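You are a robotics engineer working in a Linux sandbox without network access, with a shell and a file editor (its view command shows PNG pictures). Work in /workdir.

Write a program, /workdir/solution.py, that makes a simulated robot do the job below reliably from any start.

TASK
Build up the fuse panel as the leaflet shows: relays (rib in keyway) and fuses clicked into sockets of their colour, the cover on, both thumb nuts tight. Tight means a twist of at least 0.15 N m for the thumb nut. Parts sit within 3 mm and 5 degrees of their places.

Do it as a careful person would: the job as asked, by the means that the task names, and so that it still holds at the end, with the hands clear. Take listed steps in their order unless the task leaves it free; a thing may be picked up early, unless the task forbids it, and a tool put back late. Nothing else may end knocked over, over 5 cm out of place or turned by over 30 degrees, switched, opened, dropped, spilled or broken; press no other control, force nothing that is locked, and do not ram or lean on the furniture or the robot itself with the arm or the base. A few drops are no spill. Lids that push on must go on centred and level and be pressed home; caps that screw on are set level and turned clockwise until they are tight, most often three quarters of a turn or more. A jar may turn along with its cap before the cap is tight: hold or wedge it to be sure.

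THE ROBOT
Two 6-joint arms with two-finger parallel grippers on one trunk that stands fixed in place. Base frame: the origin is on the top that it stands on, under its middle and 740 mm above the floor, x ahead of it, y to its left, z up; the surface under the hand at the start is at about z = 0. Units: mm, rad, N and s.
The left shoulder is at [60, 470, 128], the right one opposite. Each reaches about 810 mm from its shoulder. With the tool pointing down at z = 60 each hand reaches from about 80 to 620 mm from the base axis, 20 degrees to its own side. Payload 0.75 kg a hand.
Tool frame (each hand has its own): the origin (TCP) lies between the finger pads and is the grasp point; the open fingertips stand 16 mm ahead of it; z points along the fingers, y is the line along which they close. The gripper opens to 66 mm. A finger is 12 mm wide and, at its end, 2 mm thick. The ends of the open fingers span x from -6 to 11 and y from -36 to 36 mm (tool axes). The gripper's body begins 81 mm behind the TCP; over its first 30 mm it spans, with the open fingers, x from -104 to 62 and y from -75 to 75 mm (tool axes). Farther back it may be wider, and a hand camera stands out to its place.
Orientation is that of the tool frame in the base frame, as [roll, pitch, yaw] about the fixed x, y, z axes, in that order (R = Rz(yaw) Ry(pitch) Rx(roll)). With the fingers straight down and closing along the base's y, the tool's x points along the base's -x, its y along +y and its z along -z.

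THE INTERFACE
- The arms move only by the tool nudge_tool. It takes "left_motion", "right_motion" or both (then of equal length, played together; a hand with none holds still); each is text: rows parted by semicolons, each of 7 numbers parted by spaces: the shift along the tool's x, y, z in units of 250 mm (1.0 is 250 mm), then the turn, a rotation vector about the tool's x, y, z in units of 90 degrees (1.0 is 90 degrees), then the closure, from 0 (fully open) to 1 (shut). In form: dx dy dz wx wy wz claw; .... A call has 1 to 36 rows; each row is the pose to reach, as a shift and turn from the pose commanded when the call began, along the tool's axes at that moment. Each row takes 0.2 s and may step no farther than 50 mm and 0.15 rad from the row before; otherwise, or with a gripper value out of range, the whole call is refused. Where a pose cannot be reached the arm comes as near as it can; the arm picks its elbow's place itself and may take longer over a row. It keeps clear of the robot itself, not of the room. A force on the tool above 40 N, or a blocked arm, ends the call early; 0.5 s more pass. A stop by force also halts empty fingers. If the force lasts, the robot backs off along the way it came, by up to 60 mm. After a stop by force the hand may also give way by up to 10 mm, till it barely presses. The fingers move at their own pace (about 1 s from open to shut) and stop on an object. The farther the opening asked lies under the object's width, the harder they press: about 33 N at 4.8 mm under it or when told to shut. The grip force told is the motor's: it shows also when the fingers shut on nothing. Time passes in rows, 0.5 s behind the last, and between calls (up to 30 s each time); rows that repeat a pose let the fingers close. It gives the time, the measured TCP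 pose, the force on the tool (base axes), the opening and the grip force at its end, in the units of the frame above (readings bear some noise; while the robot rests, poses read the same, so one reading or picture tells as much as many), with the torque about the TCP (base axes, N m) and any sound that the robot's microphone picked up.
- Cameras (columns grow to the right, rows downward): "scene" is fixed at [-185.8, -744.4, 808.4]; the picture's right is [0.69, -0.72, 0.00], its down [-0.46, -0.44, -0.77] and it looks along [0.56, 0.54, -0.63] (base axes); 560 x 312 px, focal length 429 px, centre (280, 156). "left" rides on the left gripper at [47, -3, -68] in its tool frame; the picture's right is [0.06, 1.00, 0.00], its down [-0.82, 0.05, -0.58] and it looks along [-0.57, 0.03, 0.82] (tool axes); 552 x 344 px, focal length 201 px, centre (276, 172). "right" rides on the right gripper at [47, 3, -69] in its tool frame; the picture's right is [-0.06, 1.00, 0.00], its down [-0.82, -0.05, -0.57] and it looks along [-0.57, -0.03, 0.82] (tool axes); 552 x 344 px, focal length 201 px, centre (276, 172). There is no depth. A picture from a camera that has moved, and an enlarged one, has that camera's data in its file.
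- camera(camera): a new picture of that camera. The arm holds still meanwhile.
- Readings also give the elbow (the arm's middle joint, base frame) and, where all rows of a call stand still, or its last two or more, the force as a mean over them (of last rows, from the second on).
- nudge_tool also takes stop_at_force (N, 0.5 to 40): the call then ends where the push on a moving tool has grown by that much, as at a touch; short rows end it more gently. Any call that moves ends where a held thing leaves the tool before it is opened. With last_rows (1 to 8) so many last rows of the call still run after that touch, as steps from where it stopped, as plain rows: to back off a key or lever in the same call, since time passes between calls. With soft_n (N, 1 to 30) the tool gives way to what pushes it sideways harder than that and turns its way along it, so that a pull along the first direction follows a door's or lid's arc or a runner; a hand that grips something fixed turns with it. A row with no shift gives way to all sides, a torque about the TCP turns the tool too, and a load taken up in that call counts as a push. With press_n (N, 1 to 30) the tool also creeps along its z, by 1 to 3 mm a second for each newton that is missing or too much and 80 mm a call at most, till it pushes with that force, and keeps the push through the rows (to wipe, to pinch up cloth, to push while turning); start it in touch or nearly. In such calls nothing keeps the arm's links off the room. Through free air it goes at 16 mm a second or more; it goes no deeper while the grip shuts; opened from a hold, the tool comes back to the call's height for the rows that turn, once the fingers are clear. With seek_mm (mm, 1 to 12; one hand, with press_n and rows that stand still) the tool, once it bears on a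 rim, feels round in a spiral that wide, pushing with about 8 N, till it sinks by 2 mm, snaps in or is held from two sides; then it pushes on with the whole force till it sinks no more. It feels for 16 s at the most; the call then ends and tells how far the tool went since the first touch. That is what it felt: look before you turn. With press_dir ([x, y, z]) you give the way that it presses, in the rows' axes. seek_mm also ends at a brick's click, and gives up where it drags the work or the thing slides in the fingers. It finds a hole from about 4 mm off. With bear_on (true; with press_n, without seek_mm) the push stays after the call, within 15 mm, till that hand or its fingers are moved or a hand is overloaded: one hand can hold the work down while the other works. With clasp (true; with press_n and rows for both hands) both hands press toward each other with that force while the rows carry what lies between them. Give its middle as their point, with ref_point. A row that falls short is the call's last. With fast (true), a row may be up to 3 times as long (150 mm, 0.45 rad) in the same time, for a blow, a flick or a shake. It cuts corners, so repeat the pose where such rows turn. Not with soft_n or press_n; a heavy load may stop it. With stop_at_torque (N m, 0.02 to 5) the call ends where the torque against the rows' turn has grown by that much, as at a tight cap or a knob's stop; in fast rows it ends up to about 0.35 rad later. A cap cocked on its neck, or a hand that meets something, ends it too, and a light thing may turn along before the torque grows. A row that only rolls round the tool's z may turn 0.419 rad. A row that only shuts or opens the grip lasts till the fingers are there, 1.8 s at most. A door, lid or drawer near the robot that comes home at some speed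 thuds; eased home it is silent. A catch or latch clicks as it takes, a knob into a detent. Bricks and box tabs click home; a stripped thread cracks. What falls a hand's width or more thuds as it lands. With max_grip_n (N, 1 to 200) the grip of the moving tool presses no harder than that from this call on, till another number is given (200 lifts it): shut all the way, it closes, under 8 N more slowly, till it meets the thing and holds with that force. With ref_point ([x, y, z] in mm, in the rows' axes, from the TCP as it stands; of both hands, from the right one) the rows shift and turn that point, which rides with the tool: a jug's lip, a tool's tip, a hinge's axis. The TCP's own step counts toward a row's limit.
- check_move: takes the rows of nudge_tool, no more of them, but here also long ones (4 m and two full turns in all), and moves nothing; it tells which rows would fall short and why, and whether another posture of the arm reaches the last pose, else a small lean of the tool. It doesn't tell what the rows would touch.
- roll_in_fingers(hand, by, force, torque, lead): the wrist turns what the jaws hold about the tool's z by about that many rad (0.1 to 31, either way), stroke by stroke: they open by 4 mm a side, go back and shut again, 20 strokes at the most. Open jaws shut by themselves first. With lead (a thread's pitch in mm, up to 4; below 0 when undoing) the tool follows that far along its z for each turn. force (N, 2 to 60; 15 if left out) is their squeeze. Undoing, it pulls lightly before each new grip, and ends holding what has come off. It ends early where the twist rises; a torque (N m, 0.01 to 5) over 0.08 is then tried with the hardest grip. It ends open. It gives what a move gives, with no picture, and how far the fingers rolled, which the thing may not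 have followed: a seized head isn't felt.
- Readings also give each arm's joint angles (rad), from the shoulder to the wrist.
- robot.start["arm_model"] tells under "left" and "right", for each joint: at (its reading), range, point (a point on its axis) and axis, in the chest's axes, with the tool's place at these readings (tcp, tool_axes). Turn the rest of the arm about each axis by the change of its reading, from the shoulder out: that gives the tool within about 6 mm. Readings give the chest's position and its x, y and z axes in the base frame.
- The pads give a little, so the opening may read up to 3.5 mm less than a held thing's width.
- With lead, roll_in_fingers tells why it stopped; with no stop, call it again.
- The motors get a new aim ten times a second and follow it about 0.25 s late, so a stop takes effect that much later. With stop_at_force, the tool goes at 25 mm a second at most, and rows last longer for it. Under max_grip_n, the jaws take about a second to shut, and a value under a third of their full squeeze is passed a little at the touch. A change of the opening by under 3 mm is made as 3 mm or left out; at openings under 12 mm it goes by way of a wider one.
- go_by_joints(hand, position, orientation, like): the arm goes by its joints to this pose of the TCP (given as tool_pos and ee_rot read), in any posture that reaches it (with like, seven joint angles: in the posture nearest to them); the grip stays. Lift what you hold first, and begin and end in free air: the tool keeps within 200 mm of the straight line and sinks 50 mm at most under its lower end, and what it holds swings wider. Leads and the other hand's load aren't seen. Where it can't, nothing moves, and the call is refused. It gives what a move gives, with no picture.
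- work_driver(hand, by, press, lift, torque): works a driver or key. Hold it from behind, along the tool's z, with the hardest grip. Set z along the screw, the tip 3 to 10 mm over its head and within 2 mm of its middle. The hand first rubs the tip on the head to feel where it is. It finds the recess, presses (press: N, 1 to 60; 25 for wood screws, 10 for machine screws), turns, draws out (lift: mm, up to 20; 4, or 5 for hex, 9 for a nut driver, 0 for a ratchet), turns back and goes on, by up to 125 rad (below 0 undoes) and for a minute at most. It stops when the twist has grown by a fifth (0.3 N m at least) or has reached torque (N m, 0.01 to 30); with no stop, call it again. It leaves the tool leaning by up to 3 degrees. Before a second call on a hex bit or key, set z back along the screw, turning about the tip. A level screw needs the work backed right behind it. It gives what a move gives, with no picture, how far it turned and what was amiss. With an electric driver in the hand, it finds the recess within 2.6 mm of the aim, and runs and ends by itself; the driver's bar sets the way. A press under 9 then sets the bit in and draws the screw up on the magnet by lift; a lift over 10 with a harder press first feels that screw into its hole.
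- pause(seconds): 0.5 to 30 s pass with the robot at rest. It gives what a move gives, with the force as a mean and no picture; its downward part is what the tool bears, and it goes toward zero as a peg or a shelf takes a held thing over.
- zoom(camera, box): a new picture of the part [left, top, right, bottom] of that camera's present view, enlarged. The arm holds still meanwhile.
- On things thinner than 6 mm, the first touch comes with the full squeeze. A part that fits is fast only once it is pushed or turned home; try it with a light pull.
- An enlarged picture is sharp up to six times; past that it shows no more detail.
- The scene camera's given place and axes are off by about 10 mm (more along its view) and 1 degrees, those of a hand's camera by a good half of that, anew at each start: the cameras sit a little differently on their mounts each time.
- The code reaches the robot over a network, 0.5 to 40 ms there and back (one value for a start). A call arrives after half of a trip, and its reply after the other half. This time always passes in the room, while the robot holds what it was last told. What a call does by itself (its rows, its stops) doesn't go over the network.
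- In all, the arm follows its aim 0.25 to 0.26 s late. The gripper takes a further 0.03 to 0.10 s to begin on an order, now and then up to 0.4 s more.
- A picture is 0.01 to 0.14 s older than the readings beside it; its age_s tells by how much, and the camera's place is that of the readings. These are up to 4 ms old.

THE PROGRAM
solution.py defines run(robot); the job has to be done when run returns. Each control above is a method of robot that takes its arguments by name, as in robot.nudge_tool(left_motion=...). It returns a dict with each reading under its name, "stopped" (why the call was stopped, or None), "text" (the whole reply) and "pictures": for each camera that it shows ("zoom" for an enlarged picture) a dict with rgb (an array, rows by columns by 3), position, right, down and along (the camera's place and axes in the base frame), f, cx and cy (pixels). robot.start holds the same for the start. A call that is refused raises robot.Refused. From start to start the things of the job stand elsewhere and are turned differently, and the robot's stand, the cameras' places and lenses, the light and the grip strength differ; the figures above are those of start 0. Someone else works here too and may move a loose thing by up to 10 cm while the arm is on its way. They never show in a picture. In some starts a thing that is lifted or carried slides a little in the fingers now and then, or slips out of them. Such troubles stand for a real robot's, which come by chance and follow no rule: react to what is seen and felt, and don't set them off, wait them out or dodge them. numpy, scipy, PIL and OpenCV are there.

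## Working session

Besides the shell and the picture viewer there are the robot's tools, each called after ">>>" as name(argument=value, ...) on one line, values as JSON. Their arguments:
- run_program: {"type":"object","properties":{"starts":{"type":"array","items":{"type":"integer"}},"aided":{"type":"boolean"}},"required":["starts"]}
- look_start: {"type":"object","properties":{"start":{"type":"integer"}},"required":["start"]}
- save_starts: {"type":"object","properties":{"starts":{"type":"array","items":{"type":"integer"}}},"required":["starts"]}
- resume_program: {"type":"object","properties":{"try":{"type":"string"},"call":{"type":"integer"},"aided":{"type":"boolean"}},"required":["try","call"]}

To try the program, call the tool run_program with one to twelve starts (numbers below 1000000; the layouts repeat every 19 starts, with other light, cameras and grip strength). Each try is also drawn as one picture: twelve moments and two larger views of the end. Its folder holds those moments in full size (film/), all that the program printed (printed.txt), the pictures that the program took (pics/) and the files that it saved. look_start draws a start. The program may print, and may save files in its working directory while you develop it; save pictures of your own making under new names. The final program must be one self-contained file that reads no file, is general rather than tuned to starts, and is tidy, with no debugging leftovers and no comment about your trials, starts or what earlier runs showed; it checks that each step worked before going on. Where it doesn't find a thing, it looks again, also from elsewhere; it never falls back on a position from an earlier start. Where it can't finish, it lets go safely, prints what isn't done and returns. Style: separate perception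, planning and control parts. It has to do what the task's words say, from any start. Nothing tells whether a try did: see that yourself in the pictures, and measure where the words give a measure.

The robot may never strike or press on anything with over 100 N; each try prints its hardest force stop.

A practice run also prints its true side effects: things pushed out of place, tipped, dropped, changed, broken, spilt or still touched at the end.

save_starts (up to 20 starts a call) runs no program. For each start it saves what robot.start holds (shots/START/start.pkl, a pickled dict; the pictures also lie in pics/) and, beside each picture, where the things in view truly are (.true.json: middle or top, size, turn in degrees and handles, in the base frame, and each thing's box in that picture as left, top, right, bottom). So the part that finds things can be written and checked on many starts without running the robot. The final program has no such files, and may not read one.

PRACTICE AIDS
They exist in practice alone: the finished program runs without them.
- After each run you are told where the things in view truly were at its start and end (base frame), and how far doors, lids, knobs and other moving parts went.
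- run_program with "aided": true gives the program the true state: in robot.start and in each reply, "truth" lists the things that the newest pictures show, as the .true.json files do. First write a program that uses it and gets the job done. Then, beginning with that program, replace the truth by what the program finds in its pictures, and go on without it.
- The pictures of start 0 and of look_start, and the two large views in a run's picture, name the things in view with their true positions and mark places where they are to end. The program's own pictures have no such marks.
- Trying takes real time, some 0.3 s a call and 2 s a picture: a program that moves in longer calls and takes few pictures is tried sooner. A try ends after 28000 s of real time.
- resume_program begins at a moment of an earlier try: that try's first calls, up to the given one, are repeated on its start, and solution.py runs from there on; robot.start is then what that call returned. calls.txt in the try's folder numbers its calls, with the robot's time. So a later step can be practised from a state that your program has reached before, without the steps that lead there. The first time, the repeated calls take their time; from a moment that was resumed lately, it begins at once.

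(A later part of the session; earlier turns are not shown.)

```bash
cd /workdir; cat src/3_control.py; cat src/7_moves.py
```

```text
# ======================================================================================
# Control
# ======================================================================================

class Trouble(Exception):
    """A step did not work out. place is where things may have changed, if anywhere."""

    def __init__(self, what, place=None):
        super().__init__(what)
        self.place = place


class Arm:
    """One arm with its gripper and camera.

    Poses and joint angles are true ones: readings plus the calibrated offsets. The motors
    are aimed beyond the wanted angles to make up for sag and friction. load is the thing
    in the fingers, with its pose in the tool's frame.
    """

    STIFFNESS = np.array([43.0, 265.0, 227.0, 78.0, 37.0, 10.4])
    CLOSE_ENOUGH = np.array([0.7, 0.8, 1.0, 2.0, 2.0, 4.0]) / 1000
    FULL_WIDTH = 66.0
    NOTHING_THERE = 9.5
    STROKE = 5.1

    def __init__(self, robot, side):
        self.robot, self.side = robot, side
        self.sign = 1 if side == "left" else -1
        self.reading = robot.start
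        self.chain = Chain(np.array(self.reading["chest position"]) + [60, self.sign * 470, 0])
        self.home = np.array([self.sign * 0.25, -0.55, 1.75, 0.0, 1.7, 0.0])
        self.offsets = np.zeros(6)
        self.mount_error = np.zeros(6)
        self.mount = inv(self.read_pose()) @ camera_frame(robot.start["pictures"][side])
        self.gains = table_gains(robot.start["pictures"][side]["rgb"])
        self.lens = View(robot.start["pictures"][side], np.eye(4), self.gains)
        self.aim = self.read_joints()
        self.closure = 0.0
        self.heard = []
        self.load = None

    # ---- readings

    def read_pose(self):
        R = Rotation.from_euler("xyz", self.reading[self.side + "_ee_rot"]).as_matrix()
        return frame(R, self.reading[self.side + "_tool_pos"])

    def read_joints(self):
        signs = [-self.sign, 1, 1, -self.sign, 1, -self.sign]
        told = np.delete(self.reading[self.side + "_joint angles"], 2) * signs
        return (told + self.chain.joints(self.read_pose())) / 2

    @property
    def q(self):
        return self.read_joints() + self.offsets

    @property
    def pose(self):
        return self.chain.tool(self.q)

    @property
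    def width(self):
        return self.reading[self.side + "_width"]

    @property
    def force(self):
        return np.array(self.reading[self.side + "_wrist_force"])

    @property
    def touching(self):
        return self.force[2] > 9 or norm(self.force) > 16

    @property
    def clicked(self):
        return any("snap" in sound for sound in self.heard)

    @property
    def hand(self):
        return hand_points(self.width, tuple(self.load.boxes()) if self.load else ())

    def camera_pose(self, q):
        return self.chain.tool(q) @ self.mount @ twist(self.mount_error)

    def call(self, control, **arguments):
        """Use one of the robot's controls, and take note of its readings."""
        try:
            self.reading = control(**arguments)
        except self.robot.Refused as refusal:
            raise Trouble(f"the robot refused a move ({refusal})") from None
        if self.reading.get("heard"):
            self.heard.append(str(self.reading["heard"]))

    def wait(self):
        self.call(self.robot.pause, seconds=0.5)

    # ---- rows

    def play(self, q):
        """Per joint: the aim's lead that balances the arm's weight, and the friction's dead band."""
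        lever = abs(np.sin(q[1] + self.chain.BEND)) * 5.2 + 3.4
        tilt = np.sin(q[3]) * np.sin(q[4]) * np.sin(q[1] + q[2])
        centre = np.array([0, -2.3 * lever, -9, 4 * tilt, 0, 0])
        band = np.array([2.5, 3.5 + lever, 7, 3, 3, 2])
        return centre / 1000, band / 1000

    def guess_aim(self):
        """Assume that the motors aim where the arm stands, as they do after the robot has ended a move by itself."""
        q = self.read_joints()
        self.aim = q + self.play(q)[0]

    def resync(self):
        """Give the motors an absolute aim where the arm stands, so that rows start from a known pose."""
        self.guess_aim()
        T = self.chain.tool(self.aim)
        with contextlib.suppress(Trouble):
            self.call(self.robot.go_by_joints, hand=self.side, like=self.reading[self.side + "_joint angles"],
                      position=T[:3, 3].tolist(), orientation=Rotation.from_matrix(T[:3, :3]).as_euler("xyz").tolist())

    def send(self, aims, **options):
        """Play one row for each aim (joint angles as read). False if the robot ended the move early."""
        for first in range(0, len(aims), 36):
            batch = aims[first:first + 36]
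            back = inv(self.chain.tool(self.aim))
            rows = [untwist(back @ self.chain.tool(q)) / ([250] * 3 + [np.pi / 2] * 3) for q in batch]
            text = ";".join(" ".join(f"{v:.6f}" for v in (*row, self.closure)) for row in rows)
            self.call(self.robot.nudge_tool, **{self.side + "_motion": text}, **options)
            self.aim = batch[-1]
            short = self.reading["stopped"] or "as far as" in self.reading["text"]
            if short:
                self.guess_aim()
            if self.load and self.width < 4:
                lost, self.load = self.load, None
                raise Trouble(f"the {lost} slipped from the fingers", self.pose[:3, 3])
            if short:
                return False
        return True

    def spread(self, aims, pace):
        """Fill in aims so that no row is longer than pace (mm) or turns too far."""
        rows, last = [], self.aim
        for q in aims:
            count = 1
            while True:
                steps = [last + (q - last) * k / count for k in range(count + 1)]
                poses = [self.chain.tool(s) for s in steps]
                worst = max(max(d / pace, a / min(0.14, pace / 100)) for d, a in map(gap, poses, poses[1:]))
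                if worst <= 1:
                    break
                count = max(count + 1, int(count * worst))
            rows += steps[1:]
            last = q
        return rows

    # ---- moves

    def follow(self, path, pace=45.0):
        """Go through true joint angles, leading each joint by its play."""
        aims, last = [], self.q
        for q in path:
            centre, band = self.play(q)
            aims.append(q - self.offsets + centre + band * np.clip((q - last) / 0.002, -1, 1))
            last = q
        return self.send(self.spread(aims, pace))

    def line(self, goal, pace=20.0):
        """Go straight to a pose."""
        start = self.pose
        length, angle = gap(start, goal)
        count = int(max(length / min(pace, 12), angle / 0.06)) + 1
        return self.follow([self.chain.joints(between(start, goal, (k + 1) / count)) for k in range(count)], pace)

    def correct(self, goal, gain=0.7):
        """One step of closed-loop control toward a nearby pose."""
        now = self.read_joints()
        error = self.chain.joints(goal) - self.q
        centre, band = self.play(now)
        way, lead = np.sign(error), self.aim - now
        edge = centre + way * band * 0.8
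        lead = np.where(way * (lead - edge) > 0, lead, edge)
        aim = np.where(abs(error) > self.CLOSE_ENOUGH, now + lead + gain * error, self.aim)
        return self.send(self.spread([aim], 8.0))

    def settle(self, goal, within=0.8, tries=8):
        """Come to rest at a nearby pose in free air, giving up at a touch; returns the distance left."""
        for done in range(tries):
            distance, angle = gap(self.pose, goal)
            if max(distance, np.degrees(angle)) < within * (1 + done / 8) or self.touching or not self.correct(goal):
                break
        return gap(self.pose, goal)[0]

    def pushing(self, q, force):
        """The aim with which the tool, held up at the joint angles q, pushes with a force vector."""
        torque = self.chain.jacobian(q)[:3].T @ np.asarray(force, float) / 1000
        return q - self.offsets + self.play(q)[0] + torque / self.STIFFNESS

    def press(self, at, force, pace=4.0):
        return self.send(self.spread([self.pushing(self.chain.joints(at), force)], pace))

    def drag(self, shift, force):
        """Go straight along a shift while pushing with a force vector."""
        start, last, aims = self.pose, self.q, []
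        for share in np.linspace(0, 1, int(norm(shift) / 4) + 2)[1:]:
            q = self.chain.joints(shifted(start, share * shift))
            aims.append(self.pushing(q, force) + self.play(q)[1] * np.clip((q - last) / 0.002, -1, 1))
            last = q
        return self.send(self.spread(aims, 8.0))

    def click(self, top):
        """From above, press harder and harder on a part whose top is near a pose, until it clicks.

        Returns how far below that pose the fingertips got.
        """
        depth = lambda: top[2, 3] - self.pose[2, 3]
        self.line(shifted(top, 8 * Z))
        self.settle(shifted(top, 7 * Z), 1.0, 3)
        self.heard.clear()
        self.line(shifted(top, -3 * Z), 8)
        for force in (12, 21, 28, 33, 37, 41):
            if not self.clicked and depth() < self.NOTHING_THERE:
                self.press(shifted(top, -depth() * Z), -force * Z)
        self.relax()
        return depth()

    def seek(self, force):
        """Feel round for a hole under the load, and push it in."""
        still = ";".join([f"0 0 0 0 0 0 {self.closure}"] * 3)
        self.call(self.robot.nudge_tool, press_n=force, seek_mm=3, **{self.side + "_motion": still})
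        self.resync()

    def roll(self, angle, force, **options):
        """Turn the wrist while pushing with a force vector; False if that ended early."""
        aim, count = self.pushing(self.q, force), int(abs(angle) / 0.3) + 1
        aim[5] = self.aim[5]
        self.send(self.spread([aim], 4.0))
        return self.send([aim + np.eye(6)[5] * angle * (k + 1) / count for k in range(count)], **options)

    def withstands(self, torque):
        """Whether a nut between the fingers bears that much clockwise twist, once it has been turned on with it."""
        self.resync()
        self.grip(0)
        for _ in range(22):
            self.send([self.aim + np.eye(6)[5] * 0.015])
            if self.width > 4 and abs(self.reading[self.side + "_ft_torque"][2]) > torque:
                return True
        return False

    def relax(self):
        self.press(self.pose, np.zeros(3))

    def grip(self, width, force=200):
        """Open or shut the fingers to a width; zero squeezes, at most with the force."""
        self.closure, self.load = float(np.clip(1 - width / self.FULL_WIDTH, 0, 1)), None
        self.send([self.aim] * 2, max_grip_n=force)

    def rise(self, height, pace=20.0):
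        """Go straight up, as far as the joints allow; False if the hand was held back."""
        steps = [self.chain.joints(shifted(self.pose, h * Z)) for h in np.linspace(0, height, int(height / 12) + 2)]
        return self.follow([np.clip(q, self.chain.LOW - 0.1, self.chain.HIGH + 0.1) for q in steps[1:]], pace)

    # ---- camera

    def picture(self, box):
        picture = self.robot.zoom(camera=self.side, box=[float(v) for v in box])["pictures"]["zoom"]
        read = self.chain.joints(camera_frame(picture) @ inv(self.mount))
        view = View(picture, self.camera_pose(read + self.offsets), self.gains)
        view.arm, view.read, view.tool, view.width = self, read, self.chain.tool(read + self.offsets), self.width
        return view

    def view(self, points=None, margin=0.0, hide_fingers=True):
        """A picture of the hand camera, enlarged to the given points plus a margin (mm) if there are any."""
        if points is None:
            view = self.picture([0, 0, *self.lens.size])
        else:
            view = self.picture(self.lens.box_around(apply(inv(self.camera_pose(self.q)), points), margin))
        if hide_fingers:
            view.hide_fingers()
        return view

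    def panorama(self):
        """Two enlarged pictures that cover the clear upper half of the camera's view."""
        width, height = self.lens.size / 2
        views = [self.picture([left, 0, left + width, height]) for left in (0.1 * width, 0.9 * width)]
        for view in views:
            view.hide_fingers()
        return views


class Fitting:
    """Moves that join the load of an arm to a seat. Heights are those of the load over the seat."""

    def __init__(self, arm, seat):
        self.arm, self.seat, self.grip = arm, seat, arm.load.pose

    def at(self, height):
        return shifted(self.seat, height * Z) @ inv(self.grip)

    @property
    def height(self):
        return (inv(self.seat) @ self.arm.pose @ self.grip)[2, 3]

    def come_down(self, clear, to):
        """Come to rest at a height that is clear, then go straight down."""
        self.arm.line(self.at(clear + 1))
        self.arm.settle(self.at(clear), 0.5)
        self.arm.line(self.at(to), 5)

    def find_way_in(self, clear, depth, force, strays):
        """Come down over the seat, or else beside it by one of the strays, till a light push takes the load below a depth."""
        aimed = self.seat
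        for stray in [np.zeros(6)] + [side * np.array(stray) for stray in strays for side in (1, -1)]:
            self.seat = aimed @ twist(stray)
            self.come_down(clear, depth - 1.5)
            self.arm.press(self.at(self.height), -force * Z)
            if self.height < depth:
                return True
        return False

    def push_in(self):
        """Push a part into its socket till it is well started; False if it does not go in."""
        if self.find_way_in(18, 10.3, 9, [(0, 1.6, 0, 0, 0, 0)]):
            for force in (16, 22, 26):
                if self.height > 6:
                    self.arm.press(self.at(self.height), -force * Z)
        self.arm.relax()
        return -3 < self.height < 7

    def lower_onto_studs(self):
        """Lower the cover over the studs; False if it does not come down."""
        if self.find_way_in(16, 9.5, 4, [(2, 0, 0, 0, 0, 0), (0, 2, 0, 0, 0, 0), (0, 0, 0, 0, 0, deg(1))]):
            self.arm.line(self.at(0), 5)
            self.arm.press(self.at(self.height), -8 * Z)
        self.arm.relax()
        return self.height < 2.5

    def start_thread(self):
        """Set a nut on its stud and turn it; True if it then stands a pull."""
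        self.come_down(5, -0.5)
        self.arm.seek(9)
        for angle in (1.0, self.arm.STROKE - 1.0):
            self.arm.roll(angle, -9 * Z)
        before = self.height
        self.arm.press(self.arm.pose, 14 * Z)
        holds = self.height < before + 1.0
        self.arm.relax()
        if not holds:
            self.arm.roll(-self.arm.STROKE, 0 * Z)
        return holds


# ---- how to take a part and where to bring it

HOVER = 42.0
TIP = np.array([3.1, 0.0, 16.0])


class Hold:
    """A way to hold a thing, in its frame: the fingers close along `axis`, point along `approach` and end at `tip`."""

    def __init__(self, kind, axis, approach, tip, cost):
        along = kind.visible @ axis
        self.axis, self.width, self.cost = axis, np.ptp(along), cost
        R = np.column_stack([np.cross(axis, approach), axis, approach])
        self.tool = frame(R, tip + axis * (along.min() + along.max()) / 2 - R @ TIP)


def fitting_holds(kind):
    """Holds from the part's top, with which it can go into a socket. The slanted ones also reach a lying part."""
    holds = []
    for axis, angle in itertools.product((X, -X, Y, -Y), deg([0, 15, -15, 28, -28, 35, -35, 41, -41, 47, -47])):
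        approach, side = rot(axis, angle) @ -Z, np.cross(Z, axis)
        deepest = abs(side) @ kind.size / 2 - 1.3 - 5.1 * np.cos(angle)
        sideways = min(2.5 * abs(np.sin(angle)), deepest if abs(angle) > 0.3 else 0)
        holds.append(Hold(kind, axis, approach, side * np.sign(approach @ side) * sideways + 2.6 * Z, 0.0))
    return holds


FITTING_HOLDS = {kind: fitting_holds(kind) for kind in (FUSE, RELAY)}
FITTING_HOLDS[COVER] = [Hold(COVER, axis, rot(axis, lean) @ -Z, -5 * Z, 2 * abs(lean))
                        for axis in (X, -X) for lean in deg([0, 12, -12, 25, -25, 38, -38])]
FITTING_HOLDS[NUT] = [Hold(NUT, axis, -Z, np.cross(Z, axis) * TIP[0] - 4.5 * Z, 0.0)
                      for axis in (rot(Z, turn) @ X for turn in deg(np.arange(0, 360, 15)))]


def carrying_holds(thing):
    """Holds from above on a thing as it lies."""
    axes = np.vstack([np.eye(3), -np.eye(3)])
    down = axes[np.argmin(axes @ thing.pose[2, :3])]
    half = abs(down) @ thing.kind.size / 2
    holds = []
    for axis, lean in itertools.product(axes[abs(axes @ down) < 0.5], deg([0, 20, -20, 38, -38, 52, -52])):
        approach, across = rot(axis, lean) @ down, np.cross(axis, down)
        deep = min(half - 1.3 - 5.1 * abs(np.sin(lean)), 5)
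        depths = [(deep, 0)] + ([(9 - half, 0.5)] if half > 10 and not axis[2] else [])
        for (depth, cost), shift in itertools.product(depths, (0, 6, -6)):
            tip = depth * down + (shift + 3 * np.sin(lean)) * across
            holds.append(Hold(thing.kind, axis, approach, tip, cost + abs(shift) / 15 + abs(lean) / 3 + abs(axis[2]) * 1.2))
    return holds


def lowest_tip(R):
    """The point of the shut fingertips that touches first when the tool comes down turned by R."""
    return TIP - np.clip(R[2] * 8, -1, 1) * [5.1, 2, 0]


def from_above(tool):
    return tool[2, 2] < -0.5 and abs(tool[2, 1]) < 0.35


def access(arm, tool, obstacles, widths, ease):
    """The widest of the openings with which the hand can come down to a pose, and a cost for tightness; or None.

    ease is how far the joints have to stay from their limits.
    """
    low = arm.chain.joints(tool)
    if arm.chain.slack(low) < ease:
        return None
    high = arm.chain.joints(shifted(tool, HOVER * Z))
    slack = min(arm.chain.slack(low), arm.chain.slack(high))
    if slack < ease or abs(high - low).max() > 0.5:
        return None
    for width in widths:
        hand = hand_points(width)
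        if room(arm.chain, low, obstacles, hand, 8.0) > 0 and room(arm.chain, high, obstacles, hand, 8.0) > 3:
            clear = obstacles.clearance(apply(tool, hand[0]), hand[1], 8.0)
            return width, 1 / (0.5 + clear) + 0.04 / (0.04 + slack) + (widths[0] - width) / 8
    return None


def touches(point, obstacles, ease):
    """Ways to set the shut fingertips on a point, as cost, arm and tool pose; upright ones cost least."""
    found = []
    for heading, lean, aside in itertools.product(deg(np.arange(0, 360, 30)), deg([0, 12, -12, 27, -27, 45]), deg([0, 12, -12, 27, -27])):
        R = rot(Z, heading) @ DOWN @ rot(X, aside) @ rot(Y, lean)
        tool = frame(R, point - R @ lowest_tip(R))
        for arm in obstacles:
            if free := access(arm, tool, obstacles[arm], [0], ease):
                found.append((free[1] + 3 * np.hypot(lean, aside), arm, tool))
    return sorted(found, key=lambda one: one[0])


class Move:
    """Take a thing with an arm and a hold, and bring it to a pose: a seat in `place`, or else a spot on the table.

    support is the pose at which the other hand holds down what the thing is drawn out of.
    """

    def __init__(self, thing, arm, hold, opening, cost):
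        self.thing, self.arm, self.hold, self.opening, self.cost = thing, arm, hold, opening, cost
        self.goal = self.place = self.support = None

    def to(self, goal, place, cost):
        move = copy.copy(self)
        move.goal, move.place, move.cost = goal, place, self.cost + cost
        return move


def cheapest(moves):
    return min(moves, key=lambda move: move.cost, default=None)


class MovePlanner:
    """Plans the moves of one thing. obstacles holds, for each arm, everything but that thing."""

    def __init__(self, thing, obstacles, scene):
        self.thing, self.obstacles, self.scene = thing, obstacles, scene

    def take(self, pose, arm, hold, ease=0.2):
        """The start of a move for the thing at a pose on the table, or None."""
        tool = pose @ hold.tool
        found = from_above(tool) and access(arm, tool, self.obstacles[arm], hold.width + np.array([14, 9, 5]), ease)
        if not found:
            return None
        return Move(self.thing, arm, hold, found[0], found[1] + hold.cost + max(0, tool[2, 2] + 0.65) * 8)

    def takes(self, holds):
        """The ways to take the thing where it lies, best first; those like a failed one come last."""
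        moves = [move for arm in self.obstacles for hold in holds if (move := self.take(self.thing.pose, arm, hold, 0.0))]
        for move in moves:
            move.cost += self.scene.distrust(self.thing.pose @ move.hold.tool)
        return sorted(moves, key=lambda move: move.cost)

    def best_seat(self, arm, hold, places):
        """Seat, place and cost for the part in that hold, or None."""
        seats = []
        for place in places:
            for seat in place.seats(self.scene.panel):
                found = access(arm, shifted(seat, place.started * Z) @ hold.tool, self.obstacles[arm], [hold.width + 3], 0.1)
                if found:
                    seats.append((seat, place, found[1] + 1 + hold.tool[2, 2]))
        return min(seats, key=lambda one: one[2], default=None)

    def straight_in(self, places):
        """The best move that ends in one of the places, or None."""
        return cheapest(take.to(*seat) for take in self.takes(FITTING_HOLDS[self.thing.kind])
                        if (seat := self.best_seat(take.arm, take.hold, places)))

    def out_of_rack(self, rack, places):
        """The best move from a rack into one of the places, with the other hand on the rack; or None."""
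        inner, top = rack.kind.size[:2] / 2 - 12, RACK_HEIGHT / 2 + 2
        supports = sorted(((cost + norm(spot - self.thing.place) / 15, arm, tool)
                           for spot in Box((*-inner, top), (*inner, top), rack.pose).skin(24)
                           for cost, arm, tool in touches(spot, self.obstacles, 0.1)[::3]), key=lambda one: one[0])
        moves = []
        for take in self.takes(FITTING_HOLDS[self.thing.kind]):
            if seat := self.best_seat(take.arm, take.hold, places):
                chain, grasp = take.arm.chain, self.thing.pose @ take.hold.tool
                taker = Obstacles(box for up in (0, 20) for box in arm_boxes(chain, chain.joints(shifted(grasp, up * Z)), take.hold.width))
                for cost, arm, tool in supports:
                    if arm is not take.arm and access(arm, tool, taker, [0], 0.1):
                        moves.append(take.to(seat[0], seat[1], seat[2] + cost))
                        moves[-1].support = tool
                        break
        return cheapest(moves)

    @functools.cache
    def free_spots(self, count):
        """Free patches of the table with their costs; roomy patches near the panel are best."""
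        obstacles = next(iter(self.obstacles.values()))
        grid = [np.array([x, y, 10.0]) for x in range(90, 500, 20) for y in range(-400, 460, 20)]
        rated = [(norm(spot - self.scene.panel[:3, 3]) / 12 - clear, spot) for spot in grid
                 if (clear := obstacles.clearance(spot[None], 0, 65)) > 34 and norm(spot - self.thing.place) > 30]
        spots = []
        for cost, spot in sorted(rated, key=lambda one: one[0]):
            if len(spots) < count and all(norm(spot - other) > 50 for _, other in spots):
                spots.append((cost / 30 + 1.5, spot))
        return spots

    def resting_poses(self, count):
        rests = [(R, height) for R, height, odds in self.thing.kind.rests if odds == 1]
        rests += [(rot(Y, -np.pi / 2), 4.5)] if self.thing.kind is FUSE else []
        return [(cost, frame(rot(Z, yaw) @ R, [spot[0], spot[1], height]))
                for cost, spot in self.free_spots(count) for R, height in rests for yaw in deg(np.arange(0, 360, 30))]

    def lay_down(self, poses, takes=None):
        """The best move that ends at one of the poses (cost, pose), or None."""
        moves, poses = [], sorted(poses, key=lambda one: one[0])
        for take in takes or self.takes(carrying_holds(self.thing))[:24]:
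            for cost, pose in poses:
                if moves and take.cost + cost > cheapest(moves).cost:
                    break
                if put := self.take(pose, take.arm, take.hold):
                    moves.append(take.to(pose, None, cost + put.cost - take.hold.cost))
        return cheapest(moves)

    def to_stage(self, places):
        """The best move to a spot from which the part can go straight into one of the places, or None."""
        seats = {(arm, hold): seat[2] for arm in self.obstacles for hold in FITTING_HOLDS[self.thing.kind]
                 if (seat := self.best_seat(arm, hold, places))}
        stages = []
        for cost, pose in self.resting_poses(24):
            onward = [take.cost + seats[option] for option in seats if (take := self.take(pose, *option))]
            if onward:
                stages.append((cost + min(onward) - 0.1 * len(onward), pose))
        return self.lay_down(stages)

    def into_the_open(self):
        """The best move to a free spot, if possible one within reach of both arms; or None."""
        return self.lay_down([(cost + abs(pose[1, 3]) / 150, pose) for cost, pose in self.resting_poses(24)[::2]])

    def best_move(self, places):
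        """The next move toward one of the places, or None; an awkward way straight in gives way to an easy detour."""
        rack = self.scene.rack_around(self.thing)
        if rack and (supported := self.out_of_rack(rack, places)):
            return supported
        direct = self.straight_in(places)
        if direct and direct.cost < 3:
            return direct
        detour = self.to_stage(places)
        if direct and not (detour and detour.cost + 1 < direct.cost):
            return direct
        return detour or self.into_the_open()

    def drag(self):
        """How to slide the thing, with shut fingertips on its top, to where it can be taken: arm, tool pose, shift."""
        place, obstacles = self.thing.place, next(iter(self.obstacles.values()))
        top = np.r_[place[:2], self.thing.top]
        tight = min(obstacles.clearance(place[None]), 14) - 1
        shifts = []
        for length, turn in itertools.product((20, 40, 65, 95), deg(np.arange(0, 360, 15))):
            shift = rot(Z, turn) @ X * length
            if obstacles.clearance(place + np.linspace(0, 1, 12)[:, None] * shift) > tight:
                shifts.append((length / 6 - obstacles.clearance((place + shift)[None], 0, 45), shift))
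        ways = touches(top, self.obstacles, 0.03)[:60]
        for _, shift in sorted(shifts, key=lambda one: one[0]):
            for _, arm, tool in ways:
                if all(access(arm, shifted(tool, share * shift), self.obstacles[arm], [0], 0.03) for share in (1, 0.75, 0.5, 0.25)):
                    return arm, tool, shift
        return None


def free_place(arm, obstacles, scene):
    """A pose on a free patch of the table at which the arm can let go of its load."""
    load = arm.load
    held = (arm.pose @ load.pose)[:3, :3]
    rests = [(rot(Z, turn) @ R @ rot(Z, spin), height) for R, height, _ in load.kind.rests
             for turn in deg(np.arange(0, 360, 30)) for spin in (0, np.pi) if spin == 0 or load.kind is FUSE]
    rests.sort(key=lambda rest: rest[1] / 10 + gap(frame(rest[0]), frame(held))[1] / 3)
    planner = MovePlanner(Thing(load.kind, load.colour, arm.pose @ load.pose), {arm: obstacles}, scene)
    for R, height in rests:
        for _, spot in planner.free_spots(16):
            pose = frame(R, [spot[0], spot[1], height])
            tool = pose @ inv(load.pose)
            if from_above(shifted(tool, Z)) and access(arm, shifted(tool, 2 * Z), obstacles, [arm.width + 12], 0.1):
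                return pose
    raise Trouble(f"there is no place for the {load}")
```

```bash
cd /workdir; cat src/1_geometry.py src/2_shapes.py src/5_scene.py
```

```text
"""Builds up the fuse panel: relays, fuses, cover and thumb nuts.

The file has five parts: geometry, the shapes of the things, control of one arm,
perception, planning, and the job that ties them together. Units: mm, rad, N.
"""
import collections
import contextlib
import copy
import functools
import itertools

import cv2
import numpy as np
from scipy.optimize import least_squares
from scipy.spatial import ConvexHull
from scipy.spatial.transform import Rotation


# ======================================================================================
# Geometry and kinematics
# ======================================================================================

X, Y, Z = np.eye(3)
DOWN = np.diag([-1.0, 1.0, -1.0])
deg = np.radians


def rot(axis, angle):
    return cv2.Rodrigues(np.asarray(axis, float) * angle)[0]


def frame(R=None, p=None):
    T = np.eye(4)
    if R is not None:
        T[:3, :3] = R
    if p is not None:
        T[:3, 3] = p
    return T


def inv(T):
    return frame(T[:3, :3].T, -T[:3, :3].T @ T[:3, 3])


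def apply(T, points):
    return np.asarray(points) @ T[:3, :3].T + T[:3, 3]


def shifted(T, by):
    return frame(T[:3, :3], T[:3, 3] + by)


def twist(v):
    """Pose from a shift and a rotation vector."""
    return frame(rot(v[3:], 1.0), v[:3])


def rotvec(R):
    return Rotation.from_matrix(R).as_rotvec()


def untwist(T):
    return np.r_[T[:3, 3], rotvec(T[:3, :3])]


def between(A, B, share):
    turn = rotvec(A[:3, :3].T @ B[:3, :3])
    return frame(A[:3, :3] @ rot(turn, share), A[:3, 3] + share * (B[:3, 3] - A[:3, 3]))


def norm(v):
    return np.linalg.norm(v, axis=-1)


def gap(A, B):
    """Distance and angle between two poses."""
    cosine = (np.trace(A[:3, :3].T @ B[:3, :3]) - 1) / 2
    return norm(A[:3, 3] - B[:3, 3]), np.arccos(np.clip(cosine, -1, 1))


class Chain:
    """Kinematics of one arm: waist, shoulder, elbow, forearm roll, wrist pitch, wrist roll."""

    UPPER, BEND, FORE, HAND = 305.9, 0.196, 300.0, 199.75
    LOW = np.array([-2.9, -1.7, 0.36, -2.9, 0.2, -2.93])
    HIGH = np.array([2.9, 1.17, 2.65, 2.9, 2.1, 2.93])

    def __init__(self, shoulder):
        self.shoulder = np.array(shoulder, float)

    def links(self, q):
        """A point on each joint's axis, the axes, and the tool's pose."""
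        waist = rot(Z, q[0])
        elbow = self.shoulder + waist @ rot(Y, q[1] + self.BEND)[:, 2] * self.UPPER
        fore = waist @ rot(Y, q[1] + q[2])
        wrist = elbow + fore[:, 2] * self.FORE
        rolled = fore @ rot(Z, q[3])
        R = rolled @ rot(Y, q[4]) @ rot(Z, q[5])
        points = np.array([self.shoulder, self.shoulder, elbow, wrist, wrist, wrist])
        axes = np.array([Z, waist[:, 1], waist[:, 1], fore[:, 2], rolled[:, 1], R[:, 2]])
        return points, axes, frame(R, wrist + R[:, 2] * self.HAND)

    def tool(self, q):
        return self.links(q)[2]

    def jacobian(self, q):
        points, axes, T = self.links(q)
        return np.c_[np.cross(axes, T[:3, 3] - points), axes].T

    def joints(self, T):
        """The elbow-up solution; a pose out of reach gives a stretched arm."""
        w = T[:3, 3] - T[:3, 2] * self.HAND - self.shoulder
        a, b = self.UPPER, self.FORE
        elbow = np.arccos(np.clip((w @ w - a * a - b * b) / (2 * a * b), -1, 1))
        upper = np.arctan2(np.hypot(w[0], w[1]), w[2]) - np.arctan2(b * np.sin(elbow), a + b * np.cos(elbow))
        waist = np.arctan2(w[1], w[0])
        M = (rot(Z, waist) @ rot(Y, upper + elbow)).T @ T[:3, :3]
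        return np.array([waist, upper - self.BEND, elbow + self.BEND, np.arctan2(M[1, 2], M[0, 2]),
                         np.arccos(np.clip(M[2, 2], -1, 1)), np.arctan2(M[2, 1], -M[2, 0])])

    def slack(self, q):
        """How far the nearest joint is from the end of its usable range."""
        return min((q - self.LOW).min(), (self.HIGH - q).min())


# ======================================================================================
# Shapes of the things
# ======================================================================================

# The panel's frame lies in the middle of its top face, x toward the relays, y to the left.
PANEL_HEIGHT = 34.0
PANEL_HALF = np.array([74.0, 135.0])
STUDS = np.array([[0.3, -124.0, 0.0], [0.3, 124.0, 0.0]])
POST_HEIGHT, PLATE_HEIGHT, STUD_HEIGHT = 31.5, 33.5, 43.7

# Rows in the leaflet's order: kind, x of the sockets, x of the labels, pitch, label size, colours.
ROWS = (
    ("relay", 41.3, 16.83, 44.4, (11.22, 38.3), ("blue", "white", "purple", "white", "blue")),
    ("fuse", -10.4, -23.84, 37.0, (10.3, 31.5), ("blue", "orange", "yellow", "red", "yellow", "green")),
    ("fuse", -48.5, -61.96, 37.0, (10.3, 31.5), ("green", "red", "green", "yellow", "blue", "orange")),
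)

# Shares of red, green and blue of the table top and of grey things in a balanced picture.
TABLE_SHARES, GREY_SHARES = np.float32([0.29, 0.395, 0.315]), np.float32([0.33, 0.35, 0.32])
# Hue (degrees), the saturation from which a pixel counts, and the tolerance of the hue (degrees).
HUES = {"blue": (-107, 0.11, 20), "purple": (-66, 0.07, 20), "yellow": (81, 0.13, 15), "orange": (53, 0.14, 13),
        "red": (29, 0.16, 13), "green": (171, 0.15, 25)}


class Box:
    def __init__(self, low, high, pose=np.eye(4)):
        low, high = np.array(low, float), np.array(high, float)
        self.pose = pose @ frame(p=(low + high) / 2)
        self.half = (high - low) / 2

    def at(self, pose):
        return Box(-self.half, self.half, pose @ self.pose)

    def corners(self, grown=0.0):
        return apply(self.pose, np.array(list(itertools.product((-1, 1), repeat=3))) * (self.half + grown))

    def beside(self, point):
        """How far a point lies outside the box, seen from above; negative within."""
        return (abs(apply(inv(self.pose), point)) - self.half)[:2].max()

    def skin(self, step):
        """Points all over the surface."""
        axes = [np.linspace(-h, h, int(np.ceil(2 * h / step)) + 1) for h in self.half]
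        points = np.stack(np.meshgrid(*axes), -1).reshape(-1, 3)
        return apply(self.pose, points[(abs(points) >= self.half - 1e-6).any(1)])


def bevelled(size, bevel):
    """Corners of a box with broken edges."""
    corners = np.array(list(itertools.product((-1, 1), repeat=3)))
    return np.vstack([corners * (np.array(size) / 2 - bevel * (1 - axis)) for axis in np.eye(3)])


def cylinder(radius, low, high):
    turn = np.arange(24) * np.pi / 12
    return np.array([[radius * np.cos(a), radius * np.sin(a), z] for z in (low, high) for a in turn])


class Kind:
    """The shape of a kind of thing: a convex body around its frame's origin, and trimmings on it.

    trimmings are (box, look, outward direction); rests are (turn, height, odds) for each way it can lie;
    the thing looks the same again after a turn of `period` about its own z. boxes enclose all of it,
    and `visible` are the corners of all that shows.
    """

    def __init__(self, name, body, trimmings, rests, period, boxes=None):
        self.name, self.body, self.trimmings, self.rests, self.period = name, body, trimmings, rests, period
        self.size = np.ptp(body, axis=0)
        self.boxes = boxes or [Box(body.min(0), body.max(0))] + [box for box, _, _ in trimmings]
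        self.visible = np.vstack([body] + [box.corners() for box, _, _ in trimmings])
        self.radius = norm(self.visible).max()


RACK_HEIGHT = 21.0
UP, OVER = np.eye(3), rot(X, np.pi)

# A part's z points away from its blades; a relay's x points to its rib.
FUSE = Kind("fuse", bevelled((9, 29, 21.7), 0.72),
            [(Box((-0.5, y - 4, -23.15), (0.5, y + 4, -10.85)), "metal", -Z) for y in (-8, 8)],
            [(rot(Y, np.pi / 2), 4.5, 1), (rot(X, np.pi / 2), 14.5, 0.92), (OVER, 10.85, 0.85), (UP, 23.15, 0.6)],
            np.pi)
RELAY = Kind("relay", bevelled((28, 28, 25), 1.0),
             [(Box((-8, -8.5, -23.5), (9, 8.5, -12.5)), "metal", -Z), (Box((14, -2, -12.5), (17, 2, 11.5)), "dark", X)],
             [(rot(X, np.pi / 2), 14, 1), (rot(X, -np.pi / 2), 14, 1), (rot(Y, -np.pi / 2), 14, 0.92),
              (rot(Y, np.pi / 2), 16, 0.92), (OVER, 12.5, 0.92), (UP, 23.5, 0.92)], 2 * np.pi)
# A thumb nut's frame lies in its knurled head; its hub is below.
NUT = Kind("thumb nut", cylinder(12.05, -6, 6), [(Box((-5.5, -5.5, -10), (5.5, 5.5, -6)), "dark", -Z)],
           [(UP, 10, 1), (rot(X, np.pi / 2), 12, 0.75)], deg(15))

# The cover is clear: its frame lies in its dark handle, y along it.
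COVER = Kind("cover", bevelled((14, 60, 20), 1.68), [], [(UP, 47, 1)], np.pi,
             [Box((-7, -30, -10), (7, 30, 10)), Box((-79, -140, -47), (79, 140, -10))])

# Things that only stand in the way. The leaflet is a tent.
RACKS = [Kind("rack", bevelled((*size, RACK_HEIGHT), 0), [], [(UP, RACK_HEIGHT / 2, 1)], np.pi)
         for size in ((168, 120), (260, 48))]
LEAFLET = Kind("leaflet", np.array([[x, y, z] for x, z in ((-95, 0), (95, 0), (0, 282)) for y in (-210, 210)]),
               [], [(UP, 0, 1)], np.pi,
               [Box((0, -210, 0), (60, 210, 298), frame(rot(Z, turn) @ rot(Y, 0.325), rot(Z, turn) @ [-95, 0, 0]))
                for turn in (0, np.pi)])


class Thing:
    def __init__(self, kind, colour, pose, score=0.0):
        self.kind, self.colour, self.pose, self.score = kind, colour, pose, score
        self.checked = False

    @property
    def place(self):
        return self.pose[:3, 3]

    @property
    def top(self):
        return apply(self.pose, self.kind.body)[:, 2].max()

    def boxes(self):
        return [box.at(self.pose) for box in self.kind.boxes]

    def hulls(self, grown=0.0):
        """The corners of convex solids that together cover what the thing hides."""
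        if self.kind is LEAFLET:
            return [apply(self.pose, LEAFLET.body + grown * np.sign(LEAFLET.body))]
        return [box.corners(grown) for box in self.boxes()]

    def __str__(self):
        return f"{self.colour} {self.kind.name}"


class Place:
    """Where a thing belongs on the panel: the middle of its body, and the turns in which it may sit there.

    The fingers let go of it `started` above that.
    """

    def __init__(self, name, kind, colour, middle, turns, started=0.0):
        self.name, self.kind, self.colour, self.middle, self.turns, self.started = name, kind, colour, middle, turns, started
        self.filled = self.fast = False

    def suits(self, thing):
        return thing.kind is self.kind and thing.colour == self.colour

    def seats(self, panel):
        return [panel @ frame(rot(Z, turn), self.middle) for turn in self.turns]

    def __str__(self):
        return self.name


class Socket(Place):
    def __init__(self, row, index):
        name, x, label_x, pitch, label_size, colours = ROWS[row]
        y = (index - (len(colours) - 1) / 2) * pitch
        kind, height, turns = (RELAY, 13.0, [np.pi]) if name == "relay" else (FUSE, 10.65, [np.pi, 0])
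        super().__init__(f"{colours[index]} {name} in row {row + 1}, place {index + 1} from the right",
                         kind, colours[index], np.array([x, y, height]), turns, 6.0)
        self.label, self.label_half = np.array([label_x, y, 0.0]), np.array(label_size) / 2
        self.presses = 0

    def label_box(self, panel):
        return Box((*-self.label_half, 0), (*self.label_half, 0), panel @ frame(p=self.label))


def leaflet_steps():
    """The places to be filled, grouped by the leaflet's steps."""
    rows = [[Socket(row, index) for index in range(len(ROWS[row][-1]))] for row in range(len(ROWS))]
    above = (PLATE_HEIGHT + 10) * Z
    cover = Place("cover", COVER, "dark", STUDS.mean(0) + above, [0, np.pi])
    nuts = [Place(f"{side} thumb nut", NUT, "dark", stud + above, deg(np.arange(0, 360, 15)), STUD_HEIGHT - PLATE_HEIGHT)
            for side, stud in zip(("right", "left"), STUDS)]
    return rows + [[cover], nuts]


SOCKETS = [socket for row in leaflet_steps()[:len(ROWS)] for socket in row]


def finger_sections(width):
    """Corners of one finger's cross-sections, from the tip back, in the tool's frame."""
    sections = []
    for back in (0, 3, 6, 10, 14, 19, 25, 32, 40, 50, 60, 71, 84, 97):
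        low, high = max(-2.5 - 0.42 * back, -29), min(8.5 + 0.21 * back, 29)
        inner, outer = width / 2 + 0.1 * back, width / 2 + min(2.2 + 0.42 * back, 38)
        sections.append([[x, y, 16 - back] for x in (low, (low + high) / 2, high) for y in (inner, outer)])
    return np.array(sections)


HAND_BODY = (Box((-22, -75, -110), (22, 75, -81)), Box((35, -12, -105), (65, 12, -80)),
             Box((-110, -22, -150), (-55, 22, -98)), Box((-55, -38, -200), (35, 38, -110)))
HAND_SKIN = np.vstack([box.skin(16) for box in HAND_BODY])


@functools.lru_cache(maxsize=256)
def hand_points(width, load=()):
    """Points on the gripper and on the boxes it carries, each with the room it should keep from other things."""
    finger = finger_sections(width).reshape(-1, 3)
    points = np.vstack([finger, finger * [1, -1, 1], HAND_SKIN] + [box.skin(20) for box in load])
    return points, np.clip((16 - points[:, 2]) * 0.04, 0, 4)


WIRES = Box((74, -17, -PANEL_HEIGHT), (116, 17, -4))
PANEL_BOXES = [Box((-74, -135, -PANEL_HEIGHT), (74, 135, 4.5)), WIRES]
PANEL_BOXES += [Box((-8, -8, 0), (8, 8, POST_HEIGHT), frame(p=stud)) for stud in STUDS]
PANEL_BOXES += [Box((-3.5, -3.5, 0), (3.5, 3.5, STUD_HEIGHT), frame(p=stud)) for stud in STUDS]
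PANEL_BOXES += [Box((-13, -12, -PANEL_HEIGHT), (13, 12, 12 - PANEL_HEIGHT), frame(p=[0, y, 0])) for y in (-146, 146)]


def robot_boxes():
    """The camera mast at the origin and the arms' bases."""
    boxes = [Box((-28, -28, 0), (28, 28, 700), frame(rot(Y, deg(-20)), [0, 0, 60]))]
    for x, y, radius, height in ((0, 0, 51, 75), *((60, y, *size) for y in (-470, 470) for size in ((108, 25), (72, 160)))):
        side = 0.42 * radius
        boxes += [Box((-radius, -side, 0), (radius, side, height), frame(rot(Z, turn), [x, y, 0])) for turn in deg([0, 45, 90, 135])]
    return boxes


# ---- what is where

COLOURS = {"red": [FUSE], "orange": [FUSE], "yellow": [FUSE], "green": [FUSE], "blue": [FUSE, RELAY],
           "purple": [RELAY], "white": [RELAY], "dark": [NUT]}


class Scene:
    """The panel, its sockets, the loose things, and what only stands in the way."""

    def __init__(self):
        self.panel, self.table = None, None
        self.steps = leaflet_steps()
        self.places = [place for step in self.steps for place in step]
        self.things, self.fixtures, self.clutter = [], [], []
        self.failed_tools = []

    def fitted(self):
        return [Thing(place.kind, place.colour, place.seats(self.panel)[0]) for place in self.places if place.filled]

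    def panel_boxes(self):
        boxes = [box.at(self.panel) for box in PANEL_BOXES]
        return boxes + [box for thing in self.fitted() for box in thing.boxes()[:2 if thing.kind is COVER else 1]]

    def boxes(self, without=()):
        """All obstacles. Until the table is surveyed, the arms keep high and do not reach far beyond the panel."""
        if self.table is None:
            far = 400 if self.panel is None else self.panel[0, 3] + 180
            return robot_boxes() + [Box((far, -800, 0), (800, 300, 300)), Box((0, -700, 0), (700, 700, 60))]
        things = [box for thing in self.things + self.fixtures if thing not in without for box in thing.boxes()]
        return robot_boxes() + self.panel_boxes() + self.clutter + things

    def survey(self, views):
        """Take stock from views that cover the table."""
        chart = Chart(views)
        self.table, self.fixtures, self.things = chart.table(), [], []
        for kind, span in ((LEAFLET, 46), (RACKS[0], 90), (RACKS[1], 90)):
            fixture = chart.search(kind, deg(np.arange(-span, span, 2)))
            if fixture.score > 0.9:
                fixture.pose = fit_footprint(views, fixture)
                self.fixtures.append(fixture)
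                chart.explain(fixture.hulls(5)[0])
        self.update(views)
        for box in self.boxes():
            chart.explain(box.corners(25 + box.corners()[:, 2].max() / 3))
        self.clutter = chart.clutter(self.table)

    def of_kind(self, kind):
        return [thing for thing in self.things if thing.kind is kind]

    def racks(self):
        return [fixture for fixture in self.fixtures if fixture.kind in RACKS]

    def on_panel(self, thing):
        return thing.place[2] > PANEL_HEIGHT and self.panel_boxes()[0].beside(thing.place) < 4

    def rack_around(self, thing):
        """The rack in which a part's blades stick, or None."""
        upright = thing.pose[2, 2] > 0.9 and thing.place[2] > RACK_HEIGHT
        return next((rack for rack in self.racks() if upright and rack.boxes()[0].beside(thing.place) < 12), None)

    def neighbours(self, thing):
        """The small things near a thing, nearest first."""
        near = [other for other in self.things if other is not thing and other.kind is not COVER]
        return sorted((other for other in near if norm(other.place - thing.place) < 80), key=lambda other: norm(other.place - thing.place))

    def distrust(self, tool):
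        """A cost for tool poses that are like those with which something failed."""
        return sum(2.0 for failed in self.failed_tools if all(np.less(gap(failed, tool), (25, 0.3))))

    def count_as_loose(self, socket):
        """Take the part in a socket for one that still has to be put in."""
        part = Thing(socket.kind, socket.colour, shifted(socket.seats(self.panel)[0], socket.started / 2 * Z))
        part.checked, socket.filled = True, False
        self.things.append(part)

    def missing(self, things):
        """How many of each sort of thing the rest of the job needs beyond the given ones."""
        needed = [(place.colour, place.kind) for place in self.places if not place.filled]
        return collections.Counter(needed) - collections.Counter((thing.colour, thing.kind) for thing in things)

    def find_cover(self, views):
        """The cover in a list, if its handle shows with room for the rest of it."""
        others = Obstacles(robot_boxes() + self.panel_boxes() + [box for thing in self.fixtures for box in thing.boxes()])
        covers = [cover for cover in find_things(views, "dark", [COVER], self.table)
                  if others.clearance(cover.boxes()[1].skin(20)) > -12
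                  and cv2.pointPolygonTest(self.table, cover.place[:2], True) > 60]
        return sorted(covers, key=lambda cover: -cover.score)[:1]

    def distractions(self, colour):
        """Convex solids that could pass for a loose thing of that colour, or that hide the table."""
        hulls = [box.corners(4) for box in robot_boxes() + [WIRES.at(self.panel)]]
        hulls += [socket.label_box(self.panel).corners(3) for socket in SOCKETS if socket.colour == colour]
        hulls += [thing.hulls(3)[0] for thing in self.fitted()]
        for thing in self.fixtures + self.of_kind(COVER):
            if thing.kind is LEAFLET or colour in ("white", "dark"):
                hulls += thing.hulls(6 if thing.kind is LEAFLET else 3)
        return hulls + [box.corners(4) for box in self.panel_boxes() if colour == "dark"]

    def update(self, views, close=False):
        """Replace what was known of the things that the views should show by what they do show.

        Glare can look like a part, so a faint find, or one on the panel, counts only if its like is missing.
        """
        for rack in self.racks() if close else ():
            rack.pose = fit_footprint(views, rack)
        if self.missing(self.things)["dark", COVER]:
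            self.things += self.find_cover([view.without(self.distractions("dark")) for view in views])
        supports = [rack.boxes()[0] for rack in self.racks()] + self.panel_boxes()[:1]
        found, kept = [], self.of_kind(COVER)
        for colour, kinds in COLOURS.items():
            hulls = self.distractions(colour)
            hulls += [corners for thing in found if colour in ("white", "dark") for corners in thing.hulls(3)]
            cleared = [view.without(hulls) for view in views]
            found += find_things(cleared, colour, kinds, self.table, supports)
            for thing in self.things:
                if thing.colour == colour and thing.kind in kinds:
                    replaced = any(other.colour == colour and norm(other.place - thing.place) < 22 for other in found)
                    if not replaced and all(view.shows(thing.place) < 0.8 for view in cleared):
                        kept.append(thing)
        for thing in found:
            thing.checked = close and max(view.shows(thing.place, 30) for view in views) > 0.9
        self.things = []
        for thing in sorted(found + kept, key=lambda thing: self.on_panel(thing) / 4 - thing.score):
            if self.missing(self.things)[thing.colour, thing.kind] or thing.score > 0.6 and not self.on_panel(thing):
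                self.things.append(thing)
```

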